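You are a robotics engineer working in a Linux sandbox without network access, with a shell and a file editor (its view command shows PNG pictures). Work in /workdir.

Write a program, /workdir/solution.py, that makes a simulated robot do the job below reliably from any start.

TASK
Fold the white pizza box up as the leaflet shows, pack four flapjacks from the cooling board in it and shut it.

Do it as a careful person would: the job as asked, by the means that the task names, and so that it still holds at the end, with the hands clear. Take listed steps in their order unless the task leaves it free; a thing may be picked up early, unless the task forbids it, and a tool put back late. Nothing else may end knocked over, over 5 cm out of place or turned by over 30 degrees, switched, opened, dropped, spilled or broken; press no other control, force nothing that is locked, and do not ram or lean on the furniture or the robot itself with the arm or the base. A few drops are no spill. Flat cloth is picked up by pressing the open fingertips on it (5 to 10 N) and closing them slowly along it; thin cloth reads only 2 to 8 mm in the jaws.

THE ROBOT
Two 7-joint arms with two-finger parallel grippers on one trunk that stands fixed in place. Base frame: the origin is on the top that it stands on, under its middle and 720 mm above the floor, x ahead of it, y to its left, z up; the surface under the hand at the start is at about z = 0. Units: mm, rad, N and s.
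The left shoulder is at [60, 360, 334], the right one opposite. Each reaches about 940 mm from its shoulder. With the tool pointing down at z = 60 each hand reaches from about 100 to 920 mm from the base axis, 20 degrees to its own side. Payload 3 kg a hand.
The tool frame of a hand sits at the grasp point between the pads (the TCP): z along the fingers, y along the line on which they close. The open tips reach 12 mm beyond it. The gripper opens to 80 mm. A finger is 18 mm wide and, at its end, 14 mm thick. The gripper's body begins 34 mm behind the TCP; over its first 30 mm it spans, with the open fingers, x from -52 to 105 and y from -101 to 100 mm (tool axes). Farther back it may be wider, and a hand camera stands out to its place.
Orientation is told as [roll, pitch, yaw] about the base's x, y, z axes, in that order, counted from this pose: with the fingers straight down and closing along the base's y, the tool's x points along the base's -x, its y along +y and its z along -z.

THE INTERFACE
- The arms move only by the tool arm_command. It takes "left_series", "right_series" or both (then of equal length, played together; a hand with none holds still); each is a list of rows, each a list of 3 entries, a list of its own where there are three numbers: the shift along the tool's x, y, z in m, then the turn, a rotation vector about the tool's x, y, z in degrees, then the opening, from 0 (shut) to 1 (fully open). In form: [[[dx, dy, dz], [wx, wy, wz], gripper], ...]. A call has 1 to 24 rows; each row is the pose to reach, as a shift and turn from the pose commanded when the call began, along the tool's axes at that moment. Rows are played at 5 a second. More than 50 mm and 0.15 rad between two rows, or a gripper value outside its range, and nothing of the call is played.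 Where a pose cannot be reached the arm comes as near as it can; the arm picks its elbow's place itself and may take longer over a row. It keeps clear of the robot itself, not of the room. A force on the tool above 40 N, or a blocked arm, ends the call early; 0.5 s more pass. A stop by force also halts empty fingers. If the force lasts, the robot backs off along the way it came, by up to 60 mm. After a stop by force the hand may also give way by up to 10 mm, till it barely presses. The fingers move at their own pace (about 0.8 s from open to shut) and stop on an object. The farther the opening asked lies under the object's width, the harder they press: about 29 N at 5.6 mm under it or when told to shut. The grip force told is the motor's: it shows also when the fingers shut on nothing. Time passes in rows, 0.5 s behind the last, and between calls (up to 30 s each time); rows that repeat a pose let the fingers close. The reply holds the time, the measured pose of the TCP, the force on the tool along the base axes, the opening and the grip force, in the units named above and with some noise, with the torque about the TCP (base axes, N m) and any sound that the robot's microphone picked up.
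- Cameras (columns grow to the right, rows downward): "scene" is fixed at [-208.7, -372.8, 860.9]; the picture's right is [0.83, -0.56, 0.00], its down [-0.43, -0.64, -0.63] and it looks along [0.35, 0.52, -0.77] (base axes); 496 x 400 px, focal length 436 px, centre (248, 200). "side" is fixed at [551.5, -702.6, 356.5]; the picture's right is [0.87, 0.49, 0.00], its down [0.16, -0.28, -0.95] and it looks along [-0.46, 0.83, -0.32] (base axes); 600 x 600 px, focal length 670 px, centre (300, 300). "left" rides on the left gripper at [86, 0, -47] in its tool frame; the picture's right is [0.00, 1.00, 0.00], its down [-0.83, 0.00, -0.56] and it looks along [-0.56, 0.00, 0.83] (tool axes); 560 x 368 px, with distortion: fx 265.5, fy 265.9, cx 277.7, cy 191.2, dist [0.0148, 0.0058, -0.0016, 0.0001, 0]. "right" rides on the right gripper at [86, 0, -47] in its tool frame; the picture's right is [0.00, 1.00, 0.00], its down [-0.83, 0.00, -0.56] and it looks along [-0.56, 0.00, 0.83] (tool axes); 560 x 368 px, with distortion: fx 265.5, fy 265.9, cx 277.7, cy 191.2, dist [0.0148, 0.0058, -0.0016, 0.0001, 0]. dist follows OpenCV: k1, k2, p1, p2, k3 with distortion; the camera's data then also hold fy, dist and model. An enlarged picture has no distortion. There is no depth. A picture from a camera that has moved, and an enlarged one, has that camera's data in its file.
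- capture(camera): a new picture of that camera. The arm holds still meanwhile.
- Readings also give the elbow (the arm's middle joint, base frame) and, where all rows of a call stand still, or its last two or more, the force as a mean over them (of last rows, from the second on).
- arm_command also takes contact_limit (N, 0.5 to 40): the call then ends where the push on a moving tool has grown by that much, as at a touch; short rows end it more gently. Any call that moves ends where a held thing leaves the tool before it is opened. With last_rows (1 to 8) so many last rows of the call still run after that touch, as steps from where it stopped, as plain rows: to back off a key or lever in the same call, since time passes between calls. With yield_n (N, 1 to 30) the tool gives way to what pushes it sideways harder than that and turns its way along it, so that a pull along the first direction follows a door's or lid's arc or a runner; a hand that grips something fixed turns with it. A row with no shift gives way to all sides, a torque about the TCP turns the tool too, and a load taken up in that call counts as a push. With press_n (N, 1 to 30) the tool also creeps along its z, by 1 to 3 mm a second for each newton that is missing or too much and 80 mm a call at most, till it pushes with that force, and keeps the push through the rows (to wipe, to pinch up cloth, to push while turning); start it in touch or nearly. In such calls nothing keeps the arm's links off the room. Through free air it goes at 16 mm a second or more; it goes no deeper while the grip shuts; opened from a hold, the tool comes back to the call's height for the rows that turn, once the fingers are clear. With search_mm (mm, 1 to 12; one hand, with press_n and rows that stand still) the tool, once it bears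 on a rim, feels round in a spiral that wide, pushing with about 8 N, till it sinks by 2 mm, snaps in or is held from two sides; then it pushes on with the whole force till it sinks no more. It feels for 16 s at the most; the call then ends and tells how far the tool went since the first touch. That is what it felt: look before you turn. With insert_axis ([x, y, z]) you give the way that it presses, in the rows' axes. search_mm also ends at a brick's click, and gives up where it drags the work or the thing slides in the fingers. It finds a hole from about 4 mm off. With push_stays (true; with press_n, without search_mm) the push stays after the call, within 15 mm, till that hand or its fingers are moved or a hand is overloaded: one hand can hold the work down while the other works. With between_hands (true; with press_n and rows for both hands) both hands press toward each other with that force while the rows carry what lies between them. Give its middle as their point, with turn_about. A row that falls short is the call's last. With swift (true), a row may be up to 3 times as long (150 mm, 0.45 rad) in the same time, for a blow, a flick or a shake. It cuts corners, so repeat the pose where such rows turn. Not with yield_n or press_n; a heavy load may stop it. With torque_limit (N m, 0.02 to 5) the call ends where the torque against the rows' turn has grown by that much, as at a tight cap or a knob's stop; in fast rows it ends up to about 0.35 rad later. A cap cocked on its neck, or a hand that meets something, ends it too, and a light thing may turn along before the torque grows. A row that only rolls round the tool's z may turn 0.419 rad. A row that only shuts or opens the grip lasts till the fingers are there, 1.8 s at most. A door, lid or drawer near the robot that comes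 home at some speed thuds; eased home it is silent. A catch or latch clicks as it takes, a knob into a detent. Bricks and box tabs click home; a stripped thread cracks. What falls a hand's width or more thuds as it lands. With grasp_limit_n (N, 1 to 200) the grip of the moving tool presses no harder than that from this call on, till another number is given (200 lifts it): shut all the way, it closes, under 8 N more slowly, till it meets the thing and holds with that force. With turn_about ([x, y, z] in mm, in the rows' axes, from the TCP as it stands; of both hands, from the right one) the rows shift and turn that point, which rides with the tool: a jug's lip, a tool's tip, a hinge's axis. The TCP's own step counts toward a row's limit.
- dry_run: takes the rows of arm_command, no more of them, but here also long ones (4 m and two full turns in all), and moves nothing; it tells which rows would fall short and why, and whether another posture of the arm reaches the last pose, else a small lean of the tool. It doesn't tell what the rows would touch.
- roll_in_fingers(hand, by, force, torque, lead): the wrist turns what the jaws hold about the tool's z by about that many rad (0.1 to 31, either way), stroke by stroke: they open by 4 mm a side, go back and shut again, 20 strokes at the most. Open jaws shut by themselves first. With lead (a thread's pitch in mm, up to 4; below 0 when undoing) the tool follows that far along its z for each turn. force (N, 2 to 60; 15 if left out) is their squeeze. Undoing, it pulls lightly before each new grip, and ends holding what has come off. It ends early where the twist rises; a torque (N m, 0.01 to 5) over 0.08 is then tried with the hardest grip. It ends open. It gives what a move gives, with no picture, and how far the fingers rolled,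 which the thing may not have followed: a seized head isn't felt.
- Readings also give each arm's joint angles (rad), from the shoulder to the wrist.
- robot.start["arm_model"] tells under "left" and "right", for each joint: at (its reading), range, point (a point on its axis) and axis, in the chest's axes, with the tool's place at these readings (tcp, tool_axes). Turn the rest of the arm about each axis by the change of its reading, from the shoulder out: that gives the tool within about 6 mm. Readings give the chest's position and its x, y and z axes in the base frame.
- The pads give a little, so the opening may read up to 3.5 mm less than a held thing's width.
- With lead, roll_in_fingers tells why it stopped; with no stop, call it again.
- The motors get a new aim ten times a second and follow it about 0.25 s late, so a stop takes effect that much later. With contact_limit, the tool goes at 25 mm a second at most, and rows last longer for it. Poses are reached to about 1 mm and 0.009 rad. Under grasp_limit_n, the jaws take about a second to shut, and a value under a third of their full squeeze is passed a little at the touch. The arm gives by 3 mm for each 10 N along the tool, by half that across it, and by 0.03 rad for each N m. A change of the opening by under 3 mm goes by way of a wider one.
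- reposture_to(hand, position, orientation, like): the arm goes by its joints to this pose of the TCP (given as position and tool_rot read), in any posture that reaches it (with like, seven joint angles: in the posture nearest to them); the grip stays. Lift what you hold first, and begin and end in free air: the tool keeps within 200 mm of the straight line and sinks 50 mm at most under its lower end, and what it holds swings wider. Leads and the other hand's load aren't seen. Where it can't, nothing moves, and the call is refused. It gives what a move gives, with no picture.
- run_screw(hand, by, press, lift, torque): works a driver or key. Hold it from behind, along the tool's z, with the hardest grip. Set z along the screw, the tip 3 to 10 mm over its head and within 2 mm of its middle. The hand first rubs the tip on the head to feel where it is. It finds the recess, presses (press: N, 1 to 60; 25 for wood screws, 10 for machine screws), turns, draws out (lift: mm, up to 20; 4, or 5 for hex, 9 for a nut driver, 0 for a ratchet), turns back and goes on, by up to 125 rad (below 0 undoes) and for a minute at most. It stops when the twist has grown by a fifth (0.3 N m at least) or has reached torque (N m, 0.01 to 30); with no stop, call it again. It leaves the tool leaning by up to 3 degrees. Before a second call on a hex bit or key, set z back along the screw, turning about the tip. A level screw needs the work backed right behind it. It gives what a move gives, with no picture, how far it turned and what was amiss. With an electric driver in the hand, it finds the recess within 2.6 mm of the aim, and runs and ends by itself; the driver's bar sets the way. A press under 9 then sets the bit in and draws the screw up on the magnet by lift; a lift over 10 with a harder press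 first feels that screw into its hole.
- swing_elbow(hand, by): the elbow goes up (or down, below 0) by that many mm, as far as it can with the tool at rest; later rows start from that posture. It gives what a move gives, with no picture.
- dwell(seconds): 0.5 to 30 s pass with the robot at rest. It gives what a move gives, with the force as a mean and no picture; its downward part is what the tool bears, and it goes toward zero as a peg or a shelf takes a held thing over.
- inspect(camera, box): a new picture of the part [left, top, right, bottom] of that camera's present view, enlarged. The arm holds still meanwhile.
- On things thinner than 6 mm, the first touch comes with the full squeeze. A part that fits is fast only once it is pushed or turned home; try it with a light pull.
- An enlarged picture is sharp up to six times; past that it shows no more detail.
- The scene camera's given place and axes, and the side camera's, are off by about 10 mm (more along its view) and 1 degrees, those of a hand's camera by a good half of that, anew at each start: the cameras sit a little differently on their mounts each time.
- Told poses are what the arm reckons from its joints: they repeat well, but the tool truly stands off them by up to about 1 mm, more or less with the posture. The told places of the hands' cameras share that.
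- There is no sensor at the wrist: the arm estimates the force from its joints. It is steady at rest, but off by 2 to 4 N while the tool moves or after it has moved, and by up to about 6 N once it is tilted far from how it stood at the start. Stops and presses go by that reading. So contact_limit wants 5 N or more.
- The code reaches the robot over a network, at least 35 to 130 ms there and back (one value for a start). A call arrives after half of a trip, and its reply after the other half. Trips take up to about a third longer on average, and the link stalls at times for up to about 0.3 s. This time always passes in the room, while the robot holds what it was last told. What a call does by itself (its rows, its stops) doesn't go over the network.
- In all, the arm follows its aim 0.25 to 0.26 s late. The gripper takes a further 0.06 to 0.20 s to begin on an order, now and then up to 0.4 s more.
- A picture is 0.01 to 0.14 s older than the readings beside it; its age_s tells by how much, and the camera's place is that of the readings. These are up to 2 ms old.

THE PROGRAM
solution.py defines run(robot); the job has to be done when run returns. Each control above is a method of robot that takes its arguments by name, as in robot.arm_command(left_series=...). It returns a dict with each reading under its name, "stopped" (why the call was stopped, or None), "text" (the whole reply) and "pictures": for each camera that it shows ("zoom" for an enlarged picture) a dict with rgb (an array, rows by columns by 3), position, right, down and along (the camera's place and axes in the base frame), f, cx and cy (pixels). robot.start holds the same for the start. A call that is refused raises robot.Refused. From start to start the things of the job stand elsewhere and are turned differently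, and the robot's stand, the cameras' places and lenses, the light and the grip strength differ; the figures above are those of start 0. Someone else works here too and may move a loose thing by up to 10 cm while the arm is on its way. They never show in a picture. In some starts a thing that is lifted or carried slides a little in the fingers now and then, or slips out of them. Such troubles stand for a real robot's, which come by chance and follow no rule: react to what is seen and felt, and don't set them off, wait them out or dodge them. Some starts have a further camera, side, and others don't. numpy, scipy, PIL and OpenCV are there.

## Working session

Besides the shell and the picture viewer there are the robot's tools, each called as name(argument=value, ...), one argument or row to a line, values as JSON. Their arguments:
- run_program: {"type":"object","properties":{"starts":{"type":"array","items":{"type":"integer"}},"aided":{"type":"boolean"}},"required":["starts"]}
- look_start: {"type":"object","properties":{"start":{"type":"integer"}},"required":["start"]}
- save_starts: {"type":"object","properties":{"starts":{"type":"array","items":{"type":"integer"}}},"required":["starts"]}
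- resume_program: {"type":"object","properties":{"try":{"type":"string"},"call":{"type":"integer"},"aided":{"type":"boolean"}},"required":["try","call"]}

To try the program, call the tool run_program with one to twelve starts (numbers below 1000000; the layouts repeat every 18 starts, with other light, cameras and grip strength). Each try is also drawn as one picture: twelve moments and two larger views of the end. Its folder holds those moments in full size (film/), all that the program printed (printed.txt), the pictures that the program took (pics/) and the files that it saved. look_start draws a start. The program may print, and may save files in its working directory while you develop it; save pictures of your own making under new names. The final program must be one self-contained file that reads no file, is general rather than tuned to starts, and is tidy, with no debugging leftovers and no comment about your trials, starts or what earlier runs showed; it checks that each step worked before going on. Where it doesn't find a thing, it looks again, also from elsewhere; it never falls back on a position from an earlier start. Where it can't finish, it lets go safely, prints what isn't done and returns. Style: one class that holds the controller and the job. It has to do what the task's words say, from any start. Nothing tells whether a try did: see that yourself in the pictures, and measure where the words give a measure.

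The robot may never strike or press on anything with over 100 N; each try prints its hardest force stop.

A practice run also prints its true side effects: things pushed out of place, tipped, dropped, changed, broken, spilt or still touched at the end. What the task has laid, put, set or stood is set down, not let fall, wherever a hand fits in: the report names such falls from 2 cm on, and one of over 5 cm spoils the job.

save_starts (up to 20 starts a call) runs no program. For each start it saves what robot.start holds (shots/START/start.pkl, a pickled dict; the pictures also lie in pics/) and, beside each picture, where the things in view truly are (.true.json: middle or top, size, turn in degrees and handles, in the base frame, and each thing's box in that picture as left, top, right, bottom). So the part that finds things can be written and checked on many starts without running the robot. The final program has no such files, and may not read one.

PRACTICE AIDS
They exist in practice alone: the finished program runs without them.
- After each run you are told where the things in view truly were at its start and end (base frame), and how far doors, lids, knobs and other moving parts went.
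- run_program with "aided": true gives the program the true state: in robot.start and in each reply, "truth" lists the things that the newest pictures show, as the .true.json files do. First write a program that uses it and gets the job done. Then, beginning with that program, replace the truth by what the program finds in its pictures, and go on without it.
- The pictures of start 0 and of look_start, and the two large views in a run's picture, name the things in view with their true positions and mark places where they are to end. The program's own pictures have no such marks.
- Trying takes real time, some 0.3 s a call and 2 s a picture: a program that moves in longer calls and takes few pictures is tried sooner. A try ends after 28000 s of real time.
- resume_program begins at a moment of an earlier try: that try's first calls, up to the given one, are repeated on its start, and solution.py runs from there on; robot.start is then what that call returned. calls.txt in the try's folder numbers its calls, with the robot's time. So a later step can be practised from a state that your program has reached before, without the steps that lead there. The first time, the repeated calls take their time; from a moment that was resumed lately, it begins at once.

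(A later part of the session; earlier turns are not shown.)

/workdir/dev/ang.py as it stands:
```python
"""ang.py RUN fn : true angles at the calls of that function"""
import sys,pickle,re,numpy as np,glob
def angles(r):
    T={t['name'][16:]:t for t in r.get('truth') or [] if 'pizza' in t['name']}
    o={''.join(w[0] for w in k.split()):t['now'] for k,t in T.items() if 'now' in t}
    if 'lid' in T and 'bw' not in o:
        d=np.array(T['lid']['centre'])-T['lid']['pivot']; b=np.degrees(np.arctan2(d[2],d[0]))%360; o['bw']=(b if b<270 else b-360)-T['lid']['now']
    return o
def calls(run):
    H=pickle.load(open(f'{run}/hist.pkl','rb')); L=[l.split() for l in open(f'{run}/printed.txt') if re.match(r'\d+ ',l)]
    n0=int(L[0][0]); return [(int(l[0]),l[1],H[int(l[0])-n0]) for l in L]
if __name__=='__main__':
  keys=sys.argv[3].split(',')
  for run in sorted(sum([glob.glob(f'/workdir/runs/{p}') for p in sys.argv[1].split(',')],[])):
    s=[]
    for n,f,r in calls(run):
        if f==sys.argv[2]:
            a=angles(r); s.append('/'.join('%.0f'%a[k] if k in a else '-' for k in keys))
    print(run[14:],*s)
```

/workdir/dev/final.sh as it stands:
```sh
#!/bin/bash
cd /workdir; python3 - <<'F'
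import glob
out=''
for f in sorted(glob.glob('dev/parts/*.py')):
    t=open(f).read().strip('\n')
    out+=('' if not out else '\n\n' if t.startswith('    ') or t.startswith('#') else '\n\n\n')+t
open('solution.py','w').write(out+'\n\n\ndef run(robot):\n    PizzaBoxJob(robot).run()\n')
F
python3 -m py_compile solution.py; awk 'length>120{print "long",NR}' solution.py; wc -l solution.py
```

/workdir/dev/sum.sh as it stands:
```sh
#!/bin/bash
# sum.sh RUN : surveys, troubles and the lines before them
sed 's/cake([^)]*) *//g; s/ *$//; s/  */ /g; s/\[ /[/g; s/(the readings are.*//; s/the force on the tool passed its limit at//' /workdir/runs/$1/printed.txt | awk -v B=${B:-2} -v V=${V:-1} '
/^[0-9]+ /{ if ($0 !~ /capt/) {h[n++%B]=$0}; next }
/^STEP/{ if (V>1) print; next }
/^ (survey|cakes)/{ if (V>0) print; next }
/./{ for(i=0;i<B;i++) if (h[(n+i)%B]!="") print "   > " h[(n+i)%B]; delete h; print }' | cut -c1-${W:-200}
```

run_program(
  starts=[46,54,55,56,57,58],
  aided=true,
)

```text
start 46: the program ran to its end; ended at 704 s after 323 calls; force stops 0; side effects: none; picture: runs/101_start46/film.png
truly, at the start (base frame, mm): white pizza box middle [159.0, -128.0, 2.0], turned -92.0 degrees; flapjack middle [98.0, 134.0, 19.0], turned -87.0 degrees; white pizza box inside top [160.0, -128.0, 3.0], turned -92.0 degrees; flapjack middle [202.0, 134.0, 19.0], turned -83.0 degrees; flapjack middle [202.0, 226.0, 19.0], turned -91.0 degrees; flapjack middle [98.0, 226.0, 19.0], turned -84.0 degrees; leaflet middle [459.0, 318.0, 133.0], turned -96.0 degrees; white pizza box lid flap middle [446.0, -136.0, 2.0], turned to 0.0 degrees (shut 90.0, open 0.0); light switch middle [739.0, 550.0, 430.0], turned to 8.0 degrees (shut -8.0, open 8.0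); white pizza box left lid wing middle [360.0, -47.0, 2.0], turned to 0.0 degrees (shut 90.0, open 0.0); white pizza box lid middle [355.0, -133.0, 2.0], turned to 0.0 degrees (shut 90.0, open 0.0)
truly, at the end (base frame, mm): white pizza box middle [352.0, -172.0, 2.0], turned -92.0 degrees; flapjack middle [314.0, -200.0, 14.0], turned -94.0 degrees; white pizza box inside top [354.0, -172.0, 3.0], turned -92.0 degrees; flapjack middle [316.0, -143.0, 14.0], turned -92.0 degrees; flapjack middle [389.0, -144.0, 14.0], turned -92.0 degrees; white pizza box lid middle [357.0, -172.0, 38.0], turned to 91.3 degrees (shut 90.0, open 0.0); white pizza box left lid wing middle [357.0, -99.0, 24.0], turned to 86.9 degrees (shut 90.0, open 0.0); white pizza box wall top middle [273.0, -169.0, 40.0], turned to 84.8 degrees (shut 90.0, open 0.0); white pizza box left side middle [354.0, -95.0, 21.0], turned to 89.5 degrees (shut 90.0, open 0.0); white pizza box left back ear middle [432.0, -119.0, 21.0], turned to 89.9 degrees (shut 90.0, open 0.0); white pizza box back wall middle [434.0, -174.0, 21.0], turned to 89.8 degrees (shut 90.0, open 0.0); white pizza box lid flap middle [281.0, -170.0, 22.0], turned to 88.9 degrees (shut 90.0, open 0.0); white pizza box inner wall middle [277.0, -170.0, 21.0], turned to 94.1 degrees (shut 90.0, open 0.0); white pizza box right lid wing middle [353.0, -244.0, 24.0], turned to 87.0 degrees (shut 90.0, open 0.0); white pizza box left front ear middle [275.0, -116.0, 21.0], turned to 89.5 degrees (shut 90.0, open 0.0); white pizza box front wall middle [270.0, -169.0, 21.0], turned to 89.2 degrees (shut 90.0, open 0.0)
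truly, parts that move: white pizza box lid flap turns from 90 (shut) to 0 (open) degrees: 0 at the start, -0.7 to 105.2 on the way, 88.9 at the end; light switch turns from -8 (shut) to 8 (open) degrees: 8 at the start, 8 to 8 on the way, 8 at the end; white pizza box left lid wing turns from 90 (shut) to 0 (open) degrees: 0 at the start, -0.2 to 96.6 on the way, 86.9 at the end; white pizza box lid turns from 90 (shut) to 0 (open) degrees: 0 at the start, -0.5 to 91.3 on the way, 91.3 at the end; white pizza box left back ear turns from 90 (shut) to 0 (open) degrees: 0 at the start, -43.2 to 153.2 on the way, 89.9 at the end; white pizza box back wall turns from 90 (shut) to 0 (open) degrees: -0 at the start, -0.7 to 90.6 on the way, 89.8 at the end; white pizza box right lid wing turns from 90 (shut) to 0 (open) degrees: 0 at the start, 0 to 95.6 on the way, 87 at the end; white pizza box right back ear turns from 90 (shut) to 0 (open) degrees: 0 at the start, -48.9 to 147.1 on the way, 89.5 at the end

start 54: the program ran to its end; ended at 724 s after 345 calls; force stops 0; side effects: none; picture: runs/101_start54/film.png
truly, at the start (base frame, mm): white pizza box middle [159.0, -129.0, 2.0], turned -95.0 degrees; flapjack middle [98.0, 226.0, 19.0], turned -84.0 degrees; white pizza box inside top [161.0, -129.0, 3.0], turned -95.0 degrees; flapjack middle [98.0, 134.0, 19.0], turned -87.0 degrees; flapjack middle [202.0, 134.0, 19.0], turned -83.0 degrees; flapjack middle [202.0, 226.0, 19.0], turned -91.0 degrees; leaflet middle [471.0, 299.0, 133.0], turned -87.0 degrees; white pizza box left lid wing middle [365.0, -62.0, 2.0], turned to 0.0 degrees (shut 90.0, open 0.0); white pizza box lid flap middle [445.0, -156.0, 2.0], turned to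 0.0 degrees (shut 90.0, open 0.0); white pizza box left back ear middle [267.0, -43.0, 2.0], turned to 0.0 degrees (shut 90.0, open 0.0); white pizza box lid middle [354.0, -147.0, 2.0], turned to 0.0 degrees (shut 90.0, open 0.0); white pizza box back wall middle [259.0, -138.0, 2.0], turned to -0.0 degrees (shut 90.0, open 0.0); white pizza box left side middle [168.0, -33.0, 2.0], turned to 0.0 degrees (shut 90.0, open 0.0); white pizza box right lid wing middle [349.0, -233.0, 2.0], turned to 0.0 degrees (shut 90.0, open 0.0); cooling board middle [150.0, 180.0, 4.0], turned -90.0 degrees
truly, at the end (base frame, mm): white pizza box middle [350.0, -171.0, 2.0], turned -92.0 degrees; flapjack middle [312.0, -200.0, 14.0], turned -91.0 degrees; white pizza box inside top [352.0, -171.0, 3.0], turned -92.0 degrees; flapjack middle [314.0, -141.0, 14.0], turned -91.0 degrees; flapjack middle [386.0, -202.0, 14.0], turned -91.0 degrees; flapjack middle [387.0, -142.0, 14.0], turned -91.0 degrees; white pizza box lid middle [355.0, -171.0, 38.0], turned to 91.1 degrees (shut 90.0, open 0.0); white pizza box left lid wing middle [355.0, -98.0, 24.0], turned to 87.0 degrees (shut 90.0, open 0.0); white pizza box wall top middle [272.0, -168.0, 40.0], turned to 86.1 degrees (shut 90.0, open 0.0); white pizza box left side middle [352.0, -94.0, 21.0], turned to 89.6 degrees (shut 90.0, open 0.0); white pizza box left back ear middle [430.0, -118.0, 20.0], turned to 90.0 degrees (shut 90.0, open 0.0); white pizza box back wall middle [432.0, -173.0, 21.0], turned to 89.8 degrees (shut 90.0, open 0.0); white pizza box lid flap middle [279.0, -169.0, 22.0], turned to 89.0 degrees (shut 90.0, open 0.0); white pizza box inner wall middle [276.0, -168.0, 21.0], turned to 92.8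 degrees (shut 90.0, open 0.0); white pizza box right lid wing middle [351.0, -243.0, 24.0], turned to 87.0 degrees (shut 90.0, open 0.0); white pizza box left front ear middle [273.0, -115.0, 21.0], turned to 89.5 degrees (shut 90.0, open 0.0)
truly, parts that move: white pizza box left lid wing turns from 90 (shut) to 0 (open) degrees: 0 at the start, 0 to 97.1 on the way, 87 at the end; white pizza box lid flap turns from 90 (shut) to 0 (open) degrees: 0 at the start, -0.9 to 105.2 on the way, 89 at the end; white pizza box left back ear turns from 90 (shut) to 0 (open) degrees: 0 at the start, -43.3 to 153.7 on the way, 90 at the end; white pizza box lid turns from 90 (shut) to 0 (open) degrees: 0 at the start, -0.5 to 91.1 on the way, 91.1 at the end; white pizza box back wall turns from 90 (shut) to 0 (open) degrees: -0 at the start, -0.7 to 90.7 on the way, 89.8 at the end; white pizza box left side turns from 90 (shut) to 0 (open) degrees: 0 at the start, -0.1 to 149.9 on the way, 89.6 at the end; white pizza box right lid wing turns from 90 (shut) to 0 (open) degrees: 0 at the start, 0 to 95.4 on the way, 87 at the end; white pizza box right back ear turns from 90 (shut) to 0 (open) degrees: 0 at the start, -50.5 to 148.9 on the way, 89.5 at the end

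start 55: the program ran to its end; ended at 729 s after 328 calls; force stops 0; side effects: none; picture: runs/101_start55/film.png
truly, at the start (base frame, mm): white pizza box middle [170.0, -124.0, 2.0], turned -86.0 degrees; flapjack middle [98.0, 134.0, 19.0], turned -87.0 degrees; white pizza box inside top [172.0, -124.0, 3.0], turned -86.0 degrees; flapjack middle [202.0, 134.0, 19.0], turned -83.0 degrees; flapjack middle [202.0, 226.0, 19.0], turned -91.0 degrees; flapjack middle [98.0, 226.0, 19.0], turned -84.0 degrees; leaflet middle [451.0, 296.0, 133.0], turned -85.0 degrees; white pizza box lid flap middle [457.0, -104.0, 2.0], turned to 0.0 degrees (shut 90.0, open 0.0); white pizza box left lid wing middle [363.0, -24.0, 2.0], turned to 0.0 degrees (shut 90.0, open 0.0); white pizza box lid middle [366.0, -110.0, 2.0], turned to 0.0 degrees (shut 90.0, open 0.0)
truly, at the end (base frame, mm): white pizza box middle [351.0, -172.0, 2.0], turned -93.0 degrees; flapjack middle [311.0, -200.0, 14.0], turned -93.0 degrees; white pizza box inside top [353.0, -172.0, 3.0], turned -93.0 degrees; flapjack middle [314.0, -140.0, 14.0], turned -93.0 degrees; flapjack middle [386.0, -204.0, 14.0], turned -93.0 degrees; flapjack middle [389.0, -147.0, 14.0], turned -93.0 degrees; white pizza box lid middle [356.0, -172.0, 38.0], turned to 91.3 degrees (shut 90.0, open 0.0); white pizza box left lid wing middle [358.0, -99.0, 24.0], turned to 87.0 degrees (shut 90.0, open 0.0); white pizza box wall top middle [272.0, -167.0, 40.0], turned to 83.7 degrees (shut 90.0, open 0.0); white pizza box left side middle [355.0, -95.0, 21.0], turned to 89.6 degrees (shut 90.0, open 0.0); white pizza box left back ear middle [432.0, -121.0, 20.0], turned to 89.5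 degrees (shut 90.0, open 0.0); white pizza box back wall middle [432.0, -176.0, 21.0], turned to 89.7 degrees (shut 90.0, open 0.0); white pizza box lid flap middle [280.0, -168.0, 22.0], turned to 88.9 degrees (shut 90.0, open 0.0); white pizza box inner wall middle [276.0, -168.0, 22.0], turned to 95.2 degrees (shut 90.0, open 0.0); white pizza box right lid wing middle [350.0, -245.0, 24.0], turned to 87.0 degrees (shut 90.0, open 0.0); white pizza box left front ear middle [275.0, -114.0, 21.0], turned to 89.5 degrees (shut 90.0, open 0.0)
truly, parts that move: white pizza box lid flap turns from 90 (shut) to 0 (open) degrees: 0 at the start, -0.8 to 105.2 on the way, 88.9 at the end; white pizza box left lid wing turns from 90 (shut) to 0 (open) degrees: 0 at the start, -0.2 to 96.9 on the way, 87 at the end; white pizza box lid turns from 90 (shut) to 0 (open) degrees: 0 at the start, -0.5 to 91.3 on the way, 91.3 at the end; white pizza box back wall turns from 90 (shut) to 0 (open) degrees: -0 at the start, -0.7 to 90.7 on the way, 89.7 at the end; white pizza box left back ear turns from 90 (shut) to 0 (open) degrees: 0 at the start, -41.4 to 151.7 on the way, 89.5 at the end; white pizza box right lid wing turns from 90 (shut) to 0 (open) degrees: 0 at the start, -0.2 to 95.7 on the way, 87 at the end; white pizza box right back ear turns from 90 (shut) to 0 (open) degrees: 0 at the start, -47.3 to 149.6 on the way, 89.5 at the end; white pizza box left side turns from 90 (shut) to 0 (open) degrees: 0 at the start, -0.1 to 149.4 on the way, 89.6 at the end

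start 56: the program ran to its end; ended at 702 s after 332 calls; force stops 0; side effects: none; picture: runs/101_start56/film.png
truly, at the start (base frame, mm): white pizza box middle [170.0, -125.0, 2.0], turned -99.0 degrees; flapjack middle [202.0, 226.0, 19.0], turned -91.0 degrees; white pizza box inside top [171.0, -126.0, 3.0], turned -99.0 degrees; flapjack middle [98.0, 226.0, 19.0], turned -84.0 degrees; flapjack middle [202.0, 134.0, 19.0], turned -83.0 degrees; flapjack middle [98.0, 134.0, 19.0], turned -87.0 degrees; leaflet middle [452.0, 299.0, 133.0], turned -88.0 degrees; white pizza box left lid wing middle [379.0, -70.0, 2.0], turned to 0.0 degrees (shut 90.0, open 0.0); white pizza box lid flap middle [454.0, -169.0, 2.0], turned to 0.0 degrees (shut 90.0, open 0.0); white pizza box lid middle [364.0, -155.0, 2.0], turned to 0.0 degrees (shut 90.0, open 0.0); white pizza box left back ear middle [283.0, -46.0, 2.0], turned to 0.0 degrees (shut 90.0, open 0.0); white pizza box right lid wing middle [353.0, -241.0, 2.0], turned to 0.0 degrees (shut 90.0, open 0.0); white pizza box back wall middle [269.0, -140.0, 2.0], turned to -0.0 degrees (shut 90.0, open 0.0)
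truly, at the end (base frame, mm): white pizza box middle [350.0, -171.0, 2.0], turned -92.0 degrees; flapjack middle [310.0, -199.0, 14.0], turned -91.0 degrees; white pizza box inside top [352.0, -171.0, 3.0], turned -92.0 degrees; flapjack middle [313.0, -140.0, 14.0], turned -92.0 degrees; flapjack middle [384.0, -202.0, 14.0], turned -92.0 degrees; flapjack middle [387.0, -141.0, 14.0], turned -93.0 degrees; white pizza box lid middle [355.0, -171.0, 38.0], turned to 91.1 degrees (shut 90.0, open 0.0); white pizza box left lid wing middle [356.0, -98.0, 24.0], turned to 86.8 degrees (shut 90.0, open 0.0); white pizza box wall top middle [271.0, -168.0, 40.0], turned to 85.1 degrees (shut 90.0, open 0.0); white pizza box left side middle [353.0, -94.0, 21.0], turned to 88.9 degrees (shut 90.0, open 0.0); white pizza box left back ear middle [430.0, -119.0, 21.0], turned to 90.1 degrees (shut 90.0, open 0.0); white pizza box back wall middle [432.0, -174.0, 21.0], turned to 89.8 degrees (shut 90.0, open 0.0); white pizza box lid flap middle [279.0, -168.0, 22.0], turned to 89.0 degrees (shut 90.0, open 0.0); white pizza box inner wall middle [275.0, -168.0, 21.0], turned to 93.8 degrees (shut 90.0, open 0.0); white pizza box right lid wing middle [350.0, -244.0, 24.0], turned to 87.0 degrees (shut 90.0, open 0.0); white pizza box left front ear middle [274.0, -114.0, 21.0], turned to 89.5 degrees (shut 90.0, open 0.0)
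truly, parts that move: white pizza box left lid wing turns from 90 (shut) to 0 (open) degrees: 0 at the start, -0.2 to 96.8 on the way, 86.8 at the end; white pizza box lid flap turns from 90 (shut) to 0 (open) degrees: 0 at the start, 0 to 105.3 on the way, 89 at the end; white pizza box lid turns from 90 (shut) to 0 (open) degrees: 0 at the start, -0.5 to 91.1 on the way, 91.1 at the end; white pizza box left back ear turns from 90 (shut) to 0 (open) degrees: 0 at the start, -35.5 to 153.4 on the way, 90.1 at the end; white pizza box right lid wing turns from 90 (shut) to 0 (open) degrees: 0 at the start, -0.2 to 95.7 on the way, 87 at the end; white pizza box back wall turns from 90 (shut) to 0 (open) degrees: -0 at the start, -0.7 to 90.7 on the way, 89.8 at the end; white pizza box left side turns from 90 (shut) to 0 (open) degrees: 0 at the start, -0.1 to 148 on the way, 88.9 at the end; white pizza box right back ear turns from 90 (shut) to 0 (open) degrees: 0 at the start, -48.3 to 148.9 on the way, 89.5 at the end

start 57: the program ran to its end; ended at 747 s after 349 calls; force stops 1, the hardest at 40 N; side effects: none; picture: runs/101_start57/film.png
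truly, at the start (base frame, mm): white pizza box middle [136.0, -126.0, 2.0], turned -88.0 degrees; flapjack middle [48.0, 226.0, 19.0], turned -84.0 degrees; white pizza box inside top [137.0, -126.0, 3.0], turned -88.0 degrees; flapjack middle [152.0, 134.0, 19.0], turned -83.0 degrees; flapjack middle [48.0, 134.0, 19.0], turned -87.0 degrees; flapjack middle [152.0, 226.0, 19.0], turned -91.0 degrees; leaflet middle [400.0, 313.0, 133.0], turned -87.0 degrees; white pizza box lid flap middle [423.0, -118.0, 2.0], turned to 0.0 degrees (shut 90.0, open 0.0); white pizza box left lid wing middle [332.0, -34.0, 2.0], turned to 0.0 degrees (shut 90.0, open 0.0); white pizza box lid middle [332.0, -121.0, 2.0], turned to 0.0 degrees (shut 90.0, open 0.0); white pizza box left back ear middle [233.0, -28.0, 2.0], turned to 0.0 degrees (shut 90.0, open 0.0); white pizza box right lid wing middle [337.0, -207.0, 2.0], turned to 0.0 degrees (shut 90.0, open 0.0); white pizza box back wall middle [236.0, -123.0, 2.0], turned to -0.0 degrees (shut 90.0, open 0.0)
truly, at the end (base frame, mm): white pizza box middle [349.0, -171.0, 2.0], turned -92.0 degrees; flapjack middle [310.0, -200.0, 14.0], turned -93.0 degrees; white pizza box inside top [351.0, -171.0, 3.0], turned -92.0 degrees; flapjack middle [312.0, -142.0, 14.0], turned -92.0 degrees; flapjack middle [384.0, -203.0, 14.0], turned -92.0 degrees; flapjack middle [386.0, -143.0, 14.0], turned -92.0 degrees; white pizza box lid middle [354.0, -171.0, 38.0], turned to 91.1 degrees (shut 90.0, open 0.0); white pizza box left lid wing middle [354.0, -99.0, 24.0], turned to 86.8 degrees (shut 90.0, open 0.0); white pizza box wall top middle [270.0, -169.0, 40.0], turned to 81.8 degrees (shut 90.0, open 0.0); white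 pizza box left side middle [352.0, -94.0, 21.0], turned to 88.9 degrees (shut 90.0, open 0.0); white pizza box left back ear middle [429.0, -119.0, 21.0], turned to 89.5 degrees (shut 90.0, open 0.0); white pizza box back wall middle [431.0, -174.0, 21.0], turned to 89.9 degrees (shut 90.0, open 0.0); white pizza box lid flap middle [278.0, -169.0, 22.0], turned to 89.1 degrees (shut 90.0, open 0.0); white pizza box inner wall middle [274.0, -169.0, 22.0], turned to 97.0 degrees (shut 90.0, open 0.0); white pizza box right lid wing middle [349.0, -244.0, 24.0], turned to 87.0 degrees (shut 90.0, open 0.0); white pizza box left front ear middle [272.0, -115.0, 21.0], turned to 89.5 degrees (shut 90.0, open 0.0)
truly, parts that move: white pizza box lid flap turns from 90 (shut) to 0 (open) degrees: 0 at the start, 0 to 105.2 on the way, 89.1 at the end; white pizza box left lid wing turns from 90 (shut) to 0 (open) degrees: 0 at the start, -0.1 to 96.6 on the way, 86.8 at the end; white pizza box lid turns from 90 (shut) to 0 (open) degrees: 0 at the start, -0.5 to 91.1 on the way, 91.1 at the end; white pizza box left back ear turns from 90 (shut) to 0 (open) degrees: 0 at the start, -33.1 to 153.7 on the way, 89.5 at the end; white pizza box right lid wing turns from 90 (shut) to 0 (open) degrees: 0 at the start, 0 to 96.4 on the way, 87 at the end; white pizza box back wall turns from 90 (shut) to 0 (open) degrees: -0 at the start, -0.6 to 90.7 on the way, 89.9 at the end; white pizza box right back ear turns from 90 (shut) to 0 (open) degrees: 0 at the start, -49.8 to 146.9 on the way, 89.5 at the end; white pizza box left side turns from 90 (shut) to 0 (open) degrees: 0 at the start, 0 to 147.5 on the way, 88.9 at the end

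start 58: the program ran to its end; ended at 729 s after 330 calls; force stops 0; side effects: none; picture: runs/101_start58/film.png
truly, at the start (base frame, mm): white pizza box middle [168.0, -124.0, 2.0], turned -93.0 degrees; flapjack middle [202.0, 226.0, 19.0], turned -91.0 degrees; white pizza box inside top [170.0, -124.0, 3.0], turned -93.0 degrees; flapjack middle [98.0, 226.0, 19.0], turned -84.0 degrees; flapjack middle [98.0, 134.0, 19.0], turned -87.0 degrees; flapjack middle [202.0, 134.0, 19.0], turned -83.0 degrees; leaflet middle [447.0, 292.0, 133.0], turned -91.0 degrees; white pizza box lid flap middle [455.0, -137.0, 2.0], turned to 0.0 degrees (shut 90.0, open 0.0); white pizza box left lid wing middle [371.0, -47.0, 2.0], turned to 0.0 degrees (shut 90.0, open 0.0); white pizza box lid middle [364.0, -133.0, 2.0], turned to 0.0 degrees (shut 90.0, open 0.0); white pizza box right lid wing middle [363.0, -219.0, 2.0], turned to 0.0 degrees (shut 90.0, open 0.0); white pizza box left back ear middle [272.0, -33.0, 2.0], turned to 0.0 degrees (shut 90.0, open 0.0); white pizza box back wall middle [269.0, -129.0, 2.0], turned to -0.0 degrees (shut 90.0, open 0.0); white pizza box right back ear middle [264.0, -224.0, 2.0], turned to 0.0 degrees (shut 90.0, open 0.0)
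truly, at the end (base frame, mm): white pizza box middle [352.0, -171.0, 2.0], turned -91.0 degrees; flapjack middle [314.0, -200.0, 14.0], turned -91.0 degrees; white pizza box inside top [354.0, -171.0, 3.0], turned -91.0 degrees; flapjack middle [314.0, -141.0, 14.0], turned -91.0 degrees; flapjack middle [388.0, -142.0, 14.0], turned -91.0 degrees; white pizza box lid middle [357.0, -171.0, 39.0], turned to 91.0 degrees (shut 90.0, open 0.0); white pizza box left lid wing middle [355.0, -98.0, 24.0], turned to 86.8 degrees (shut 90.0, open 0.0); white pizza box wall top middle [273.0, -170.0, 40.0], turned to 84.5 degrees (shut 90.0, open 0.0); white pizza box left side middle [353.0, -94.0, 21.0], turned to 88.9 degrees (shut 90.0, open 0.0); white pizza box left back ear middle [431.0, -117.0, 21.0], turned to 89.8 degrees (shut 90.0, open 0.0); white pizza box back wall middle [434.0, -172.0, 21.0], turned to 89.8 degrees (shut 90.0, open 0.0); white pizza box lid flap middle [281.0, -170.0, 23.0], turned to 89.1 degrees (shut 90.0, open 0.0); white pizza box inner wall middle [277.0, -170.0, 21.0], turned to 94.4 degrees (shut 90.0, open 0.0); white pizza box right lid wing middle [353.0, -244.0, 24.0], turned to 87.0 degrees (shut 90.0, open 0.0); white pizza box left front ear middle [274.0, -116.0, 21.0], turned to 89.5 degrees (shut 90.0, open 0.0); white pizza box front wall middle [270.0, -170.0, 21.0], turned to 89.2 degrees (shut 90.0, open 0.0)
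truly, parts that move: white pizza box lid flap turns from 90 (shut) to 0 (open) degrees: 0 at the start, 0 to 105.4 on the way, 89.1 at the end; white pizza box left lid wing turns from 90 (shut) to 0 (open) degrees: 0 at the start, 0 to 96.8 on the way, 86.8 at the end; white pizza box lid turns from 90 (shut) to 0 (open) degrees: 0 at the start, -0.5 to 91 on the way, 91 at the end; white pizza box right lid wing turns from 90 (shut) to 0 (open) degrees: 0 at the start, -0.4 to 95.4 on the way, 87 at the end; white pizza box left back ear turns from 90 (shut) to 0 (open) degrees: 0 at the start, -31.8 to 153.5 on the way, 89.8 at the end; white pizza box back wall turns from 90 (shut) to 0 (open) degrees: -0 at the start, -0.7 to 90.7 on the way, 89.8 at the end; white pizza box right back ear turns from 90 (shut) to 0 (open) degrees: 0 at the start, -51.8 to 149.3 on the way, 89.5 at the end; white pizza box left side turns from 90 (shut) to 0 (open) degrees: 0 at the start, -0.1 to 147.2 on the way, 88.9 at the end
```

```bash
cd /workdir/dev; V=0 B=1 ./sum.sh 101 | cut -c1-200; python3 ang.py '101_*' crease_fron fw,wt,iw; python3 ang.py '101_*' raise_front fw,wt,iw; python3 ang.py '101_*' roll_front fw,wt,iw
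```

```text
101_start46 0/0/-0 -0/0/-0 -0/49/15 -0/23/2 11/22/2
101_start54 0/0/-0 -0/0/-0 -0/48/15 -0/22/2 13/22/2
101_start55 -0/0/-0 -0/0/0 -0/50/14 -0/24/1 11/23/1
101_start56 0/0/-0 0/0/-0 -0/0/-0 -0/49/15 -0/22/2 12/22/2
101_start57 -0/0/-0 -0/0/-0 -0/0/-0 -0/45/18 -0/20/5 12/20/5
101_start58 -0/0/-0 -0/0/-0 -0/-0/0 -0/48/16 -0/22/4 11/22/4
101_start46 66/50/9 80/52/9 91/77/12
101_start54 70/43/8 86/41/7 91/75/13
101_start55 65/54/8 80/55/8 91/79/10
101_start56 69/49/9 84/47/8 91/75/15
101_start57 70/44/11 86/42/11 91/73/17
101_start58 68/47/10 84/45/10 91/74/14
101_start46 90/94/12 90/98/28 90/98/51 90/98/54 88/94/63 89/81/84 89/70/105 90/71/109
101_start54 90/93/13 87/98/29 89/98/51 88/96/45 88/91/69 88/76/92 90/74/107 89/78/100 90/80/100
101_start55 91/96/11 91/98/28 90/98/52 90/98/55 88/96/60 88/82/82 90/70/106 90/71/109
101_start56 89/83/27 87/98/31 88/98/52 88/97/55 88/89/71 88/77/91 90/75/103 90/78/101 90/79/101
101_start57 91/76/32 88/97/33 88/98/52 88/97/54 88/90/70 89/72/100 89/74/96 90/70/107 90/70/110
101_start58 89/86/22 87/98/29 89/97/50 89/98/55 88/97/57 88/95/62 88/82/82 89/70/103 90/72/109sed: can't read /workdir/runs/101/printed.txt: No such file or directory
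```

```bash
cd /workdir/dev; for r in 46 54 55 56 57 58; do echo == $r; V=0 B=1 ./sum.sh 101_start$r | cut -c1-220; grep "cakes in" ../runs/101_start$r/printed.txt | tail -1; done; ./final.sh; rm -rf parts_v6; cp -r parts parts_v6
```

```text
== 46
   cakes in [35.6 28.5  1.4] [ 37.1 -33.1   1.1] [-36.4  28.2  -0.6] [-36.4 -30.8  -0.1]
== 54
   > 215 put t486 R[-80.8 132.3 59. ] F[1 -1 0] w34.8 stopped in row 13 (right hand): the held thing left the tool; the commanded pose is now the measured one
pack flapjack 2: the flapjack didn't come along: stopped in row 13 (right hand): the held thing left the tool; the commanded pose is now the measured one
   cakes in [35.7 29.8  2.3] [ 37.1 -30.9   0.5] [-36.3 -30.8   1.5] [-36.1  29.8   1.1]
== 55
   cakes in [-37.5  30.7  -0.1] [-37.6 -31.3   2. ] [35.7 27.1  1.1] [ 36.5 -30.9   0.6]
== 56
   cakes in [-37.2  29.1   1.1] [34.5 30.8  0.3] [-38.6 -30.7   1.9] [ 34.8 -30.5   0.4]
== 57
   > 26 fold_over t53 L[-30. 122.2 13. ] F[0 0 2] w0.0 stopped in row 4 (left hand):  40 N 
fold the left side up: the left hand was held up: stopped in row 4 (left hand):  40 N 
   cakes in [34.9 29.1  1.9] [ 36.  -31.5   0.6] [-37.5  28.4   0.4] [-37.5 -31.3   0.7]
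== 58
   cakes in [-37.5 -31.    2. ] [-37.7  29.5  -0.9] [34.7 29.6  2.5] [ 35.9 -30.6   1. ]
1418 solution.py
```

View /workdir/runs/101_start58/film.png

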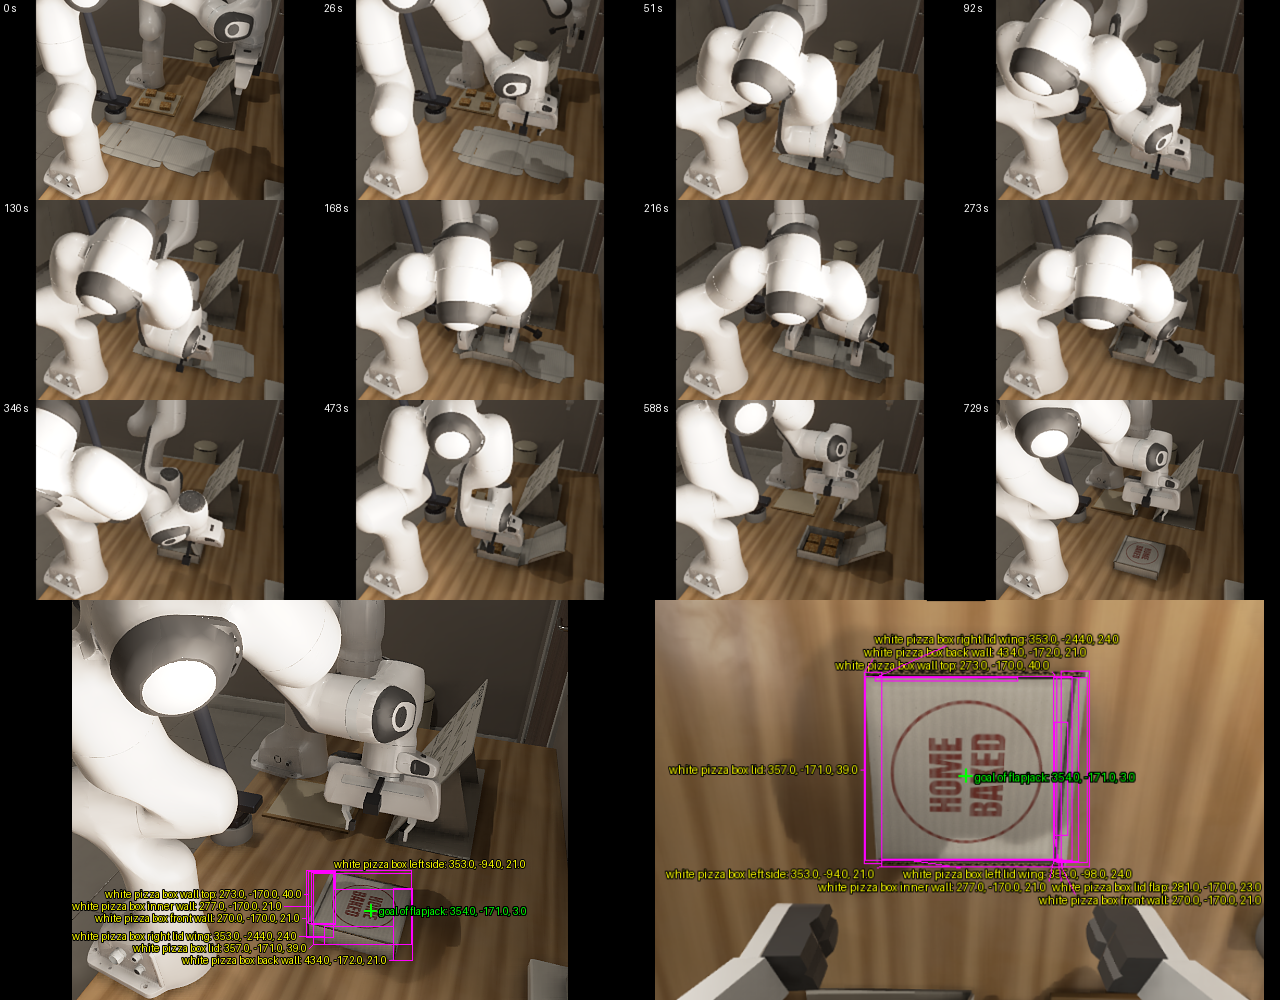

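run_program(
  starts=[106,107,108,109,110,111,112,113,114,115,116,117],
)

```text
start 106: the program ran to its end; ended at 725 s after 330 calls; force stops 0; side effects: none; picture: runs/102_start106/film.png
truly, at the start (base frame, mm): white pizza box middle [134.0, -128.0, 2.0], turned -88.0 degrees; flapjack middle [48.0, 134.0, 19.0], turned -87.0 degrees; white pizza box inside top [136.0, -128.0, 3.0], turned -88.0 degrees; flapjack middle [48.0, 226.0, 19.0], turned -84.0 degrees; flapjack middle [152.0, 226.0, 19.0], turned -91.0 degrees; flapjack middle [152.0, 134.0, 19.0], turned -83.0 degrees; leaflet middle [429.0, 296.0, 133.0], turned -81.0 degrees; white pizza box lid flap middle [421.0, -119.0, 2.0], turned to 0.0 degrees (shut 90.0, open 0.0); white pizza box left lid wing middle [330.0, -36.0, 2.0], turned to 0.0 degrees (shut 90.0, open 0.0); white pizza box lid middle [330.0, -122.0, 2.0], turned to 0.0 degrees (shut 90.0, open 0.0); white pizza box left back ear middle [231.0, -30.0, 2.0], turned to 0.0 degrees (shut 90.0, open 0.0); white pizza box right lid wing middle [335.0, -208.0, 2.0], turned to 0.0 degrees (shut 90.0, open 0.0); white pizza box back wall middle [235.0, -125.0, 2.0], turned to -0.0 degrees (shut 90.0, open 0.0); white pizza box right back ear middle [237.0, -220.0, 2.0], turned to 0.0 degrees (shut 90.0, open 0.0)
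truly, at the end (base frame, mm): white pizza box middle [350.0, -170.0, 2.0], turned -90.0 degrees; flapjack middle [311.0, -201.0, 14.0], turned -90.0 degrees; white pizza box inside top [352.0, -170.0, 3.0], turned -90.0 degrees; flapjack middle [311.0, -142.0, 14.0], turned -90.0 degrees; flapjack middle [385.0, -141.0, 14.0], turned -90.0 degrees; white pizza box lid middle [355.0, -170.0, 38.0], turned to 91.1 degrees (shut 90.0, open 0.0); white pizza box left lid wing middle [353.0, -98.0, 24.0], turned to 86.8 degrees (shut 90.0, open 0.0); white pizza box wall top middle [271.0, -170.0, 40.0], turned to 84.2 degrees (shut 90.0, open 0.0); white pizza box left side middle [350.0, -93.0, 21.0], turned to 88.9 degrees (shut 90.0, open 0.0); white pizza box left back ear middle [428.0, -116.0, 21.0], turned to 89.7 degrees (shut 90.0, open 0.0); white pizza box back wall middle [432.0, -171.0, 21.0], turned to 89.8 degrees (shut 90.0, open 0.0); white pizza box lid flap middle [279.0, -170.0, 22.0], turned to 89.1 degrees (shut 90.0, open 0.0); white pizza box inner wall middle [275.0, -170.0, 21.0], turned to 94.6 degrees (shut 90.0, open 0.0); white pizza box left front ear middle [272.0, -117.0, 21.0], turned to 89.5 degrees (shut 90.0, open 0.0); white pizza box right lid wing middle [352.0, -243.0, 24.0], turned to 87.0 degrees (shut 90.0, open 0.0); white pizza box front wall middle [268.0, -170.0, 21.0], turned to 89.2 degrees (shut 90.0, open 0.0)
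truly, parts that move: white pizza box lid flap turns from 90 (shut) to 0 (open) degrees: 0 at the start, 0 to 105 on the way, 89.1 at the end; white pizza box left lid wing turns from 90 (shut) to 0 (open) degrees: 0 at the start, -0.1 to 96.5 on the way, 86.8 at the end; white pizza box lid turns from 90 (shut) to 0 (open) degrees: 0 at the start, -0.5 to 91.1 on the way, 91.1 at the end; white pizza box left back ear turns from 90 (shut) to 0 (open) degrees: 0 at the start, -27.9 to 154.1 on the way, 89.7 at the end; white pizza box right lid wing turns from 90 (shut) to 0 (open) degrees: 0 at the start, -0.3 to 96.3 on the way, 87 at the end; white pizza box back wall turns from 90 (shut) to 0 (open) degrees: -0 at the start, -0.7 to 90.7 on the way, 89.8 at the end; white pizza box right back ear turns from 90 (shut) to 0 (open) degrees: 0 at the start, -56.3 to 147.8 on the way, 89.5 at the end; white pizza box left side turns from 90 (shut) to 0 (open) degrees: 0 at the start, 0 to 146.1 on the way, 88.9 at the end

start 107: the program ran to its end; ended at 713 s after 344 calls; force stops 0; side effects: none; picture: runs/102_start107/film.png
truly, at the start (base frame, mm): white pizza box middle [223.0, -135.0, 2.0], turned -89.0 degrees; flapjack middle [202.0, 134.0, 19.0], turned -83.0 degrees; white pizza box inside top [225.0, -135.0, 3.0], turned -89.0 degrees; flapjack middle [98.0, 134.0, 19.0], turned -87.0 degrees; flapjack middle [98.0, 226.0, 19.0], turned -84.0 degrees; flapjack middle [202.0, 226.0, 19.0], turned -91.0 degrees; leaflet middle [457.0, 317.0, 133.0], turned -97.0 degrees; white pizza box lid flap middle [510.0, -130.0, 2.0], turned to 0.0 degrees (shut 90.0, open 0.0); white pizza box left lid wing middle [421.0, -46.0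, 2.0], turned to 0.0 degrees (shut 90.0, open 0.0); white pizza box lid middle [419.0, -132.0, 2.0], turned to 0.0 degrees (shut 90.0, open 0.0); white pizza box right lid wing middle [423.0, -218.0, 2.0], turned to 0.0 degrees (shut 90.0, open 0.0); white pizza box left back ear middle [321.0, -38.0, 2.0], turned to 0.0 degrees (shut 90.0, open 0.0); white pizza box back wall middle [324.0, -133.0, 2.0], turned to -0.0 degrees (shut 90.0, open 0.0); white pizza box right back ear middle [324.0, -229.0, 2.0], turned to 0.0 degrees (shut 90.0, open 0.0)
truly, at the end (base frame, mm): white pizza box middle [346.0, -169.0, 2.0], turned -89.0 degrees; flapjack middle [307.0, -199.0, 14.0], turned -89.0 degrees; white pizza box inside top [348.0, -169.0, 3.0], turned -89.0 degrees; flapjack middle [306.0, -142.0, 14.0], turned -89.0 degrees; flapjack middle [382.0, -199.0, 14.0], turned -89.0 degrees; flapjack middle [381.0, -140.0, 14.0], turned -90.0 degrees; white pizza box lid middle [351.0, -169.0, 38.0], turned to 91.2 degrees (shut 90.0, open 0.0); white pizza box left lid wing middle [348.0, -96.0, 24.0], turned to 86.8 degrees (shut 90.0, open 0.0); white pizza box wall top middle [267.0, -170.0, 40.0], turned to 83.5 degrees (shut 90.0, open 0.0); white pizza box left side middle [345.0, -92.0, 21.0], turned to 88.9 degrees (shut 90.0, open 0.0); white pizza box left back ear middle [424.0, -113.0, 21.0], turned to 89.7 degrees (shut 90.0, open 0.0); white pizza box back wall middle [428.0, -168.0, 21.0], turned to 89.6 degrees (shut 90.0, open 0.0); white pizza box lid flap middle [275.0, -170.0, 23.0], turned to 88.9 degrees (shut 90.0, open 0.0); white pizza box inner wall middle [271.0, -170.0, 22.0], turned to 95.3 degrees (shut 90.0, open 0.0); white pizza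 box right lid wing middle [349.0, -242.0, 24.0], turned to 87.0 degrees (shut 90.0, open 0.0); white pizza box left front ear middle [267.0, -117.0, 21.0], turned to 89.5 degrees (shut 90.0, open 0.0)
truly, parts that move: white pizza box lid flap turns from 90 (shut) to 0 (open) degrees: 0 at the start, -1.4 to 105 on the way, 88.9 at the end; white pizza box left lid wing turns from 90 (shut) to 0 (open) degrees: 0 at the start, -0.4 to 96.5 on the way, 86.8 at the end; white pizza box lid turns from 90 (shut) to 0 (open) degrees: 0 at the start, -0.5 to 91.2 on the way, 91.2 at the end; white pizza box right lid wing turns from 90 (shut) to 0 (open) degrees: 0 at the start, -0.2 to 96.1 on the way, 87 at the end; white pizza box left back ear turns from 90 (shut) to 0 (open) degrees: 0 at the start, -27.9 to 154.7 on the way, 89.7 at the end; white pizza box back wall turns from 90 (shut) to 0 (open) degrees: -0 at the start, -0.6 to 90.7 on the way, 89.6 at the end; white pizza box right back ear turns from 90 (shut) to 0 (open) degrees: 0 at the start, -48.7 to 147.4 on the way, 89.5 at the end; white pizza box left side turns from 90 (shut) to 0 (open) degrees: 0 at the start, 0 to 146.3 on the way, 88.9 at the end
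pack flapjack 1: the flapjack is no longer where it was seen

start 108: the program ran to its end; ended at 717 s after 328 calls; force stops 0; side effects: none; picture: runs/102_start108/film.png
truly, at the start (base frame, mm): white pizza box middle [159.0, -129.0, 2.0], turned -95.0 degrees; flapjack middle [98.0, 226.0, 19.0], turned -84.0 degrees; white pizza box inside top [161.0, -129.0, 3.0], turned -95.0 degrees; flapjack middle [98.0, 134.0, 19.0], turned -87.0 degrees; flapjack middle [202.0, 134.0, 19.0], turned -83.0 degrees; flapjack middle [202.0, 226.0, 19.0], turned -91.0 degrees; leaflet middle [471.0, 299.0, 133.0], turned -87.0 degrees; light switch middle [739.0, 550.0, 430.0], turned to 8.0 degrees (shut -8.0, open 8.0); white pizza box left lid wing middle [365.0, -62.0, 2.0], turned to 0.0 degrees (shut 90.0, open 0.0); white pizza box lid flap middle [445.0, -156.0, 2.0], turned to 0.0 degrees (shut 90.0, open 0.0); white pizza box lid middle [354.0, -147.0, 2.0], turned to 0.0 degrees (shut 90.0, open 0.0); white pizza box left back ear middle [267.0, -43.0, 2.0], turned to 0.0 degrees (shut 90.0, open 0.0)
truly, at the end (base frame, mm): white pizza box middle [348.0, -170.0, 2.0], turned -90.0 degrees; flapjack middle [310.0, -199.0, 14.0], turned -91.0 degrees; white pizza box inside top [350.0, -170.0, 3.0], turned -90.0 degrees; flapjack middle [311.0, -139.0, 14.0], turned -90.0 degrees; flapjack middle [384.0, -141.0, 14.0], turned -91.0 degrees; white pizza box lid middle [354.0, -170.0, 38.0], turned to 91.3 degrees (shut 90.0, open 0.0); white pizza box left lid wing middle [352.0, -97.0, 24.0], turned to 86.8 degrees (shut 90.0, open 0.0); white pizza box wall top middle [270.0, -169.0, 40.0], turned to 81.7 degrees (shut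 90.0, open 0.0); white pizza box left side middle [349.0, -93.0, 21.0], turned to 88.9 degrees (shut 90.0, open 0.0); white pizza box left back ear middle [427.0, -115.0, 21.0], turned to 89.5 degrees (shut 90.0, open 0.0); white pizza box back wall middle [430.0, -170.0, 21.0], turned to 89.7 degrees (shut 90.0, open 0.0); white pizza box lid flap middle [277.0, -169.0, 22.0], turned to 88.8 degrees (shut 90.0, open 0.0); white pizza box inner wall middle [274.0, -169.0, 22.0], turned to 97.1 degrees (shut 90.0, open 0.0); white pizza box right lid wing middle [351.0, -243.0, 24.0], turned to 87.0 degrees (shut 90.0, open 0.0); white pizza box left front ear middle [270.0, -116.0, 21.0], turned to 89.5 degrees (shut 90.0, open 0.0); white pizza box front wall middle [267.0, -169.0, 21.0], turned to 89.3 degrees (shut 90.0, open 0.0)
truly, parts that move: light switch turns from -8 (shut) to 8 (open) degrees: 8 at the start, 8 to 8 on the way, 8 at the end; white pizza box left lid wing turns from 90 (shut) to 0 (open) degrees: 0 at the start, -0.2 to 96.5 on the way, 86.8 at the end; white pizza box lid flap turns from 90 (shut) to 0 (open) degrees: 0 at the start, 0 to 105.5 on the way, 88.8 at the end; white pizza box lid turns from 90 (shut) to 0 (open) degrees: 0 at the start, -0.5 to 91.3 on the way, 91.3 at the end; white pizza box left back ear turns from 90 (shut) to 0 (open) degrees: 0 at the start, -28.4 to 155.1 on the way, 89.5 at the end; white pizza box back wall turns from 90 (shut) to 0 (open) degrees: -0 at the start, -0.8 to 90.7 on the way, 89.7 at the end; white pizza box right lid wing turns from 90 (shut) to 0 (open) degrees: 0 at the start, 0 to 96.5 on the way, 87 at the end; white pizza box right back ear turns from 90 (shut) to 0 (open) degrees: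 0 at the start, -53.6 to 147.4 on the way, 89.5 at the end

start 109: the program ran to its end; ended at 710 s after 330 calls; force stops 0; side effects: none; picture: runs/102_start109/film.png
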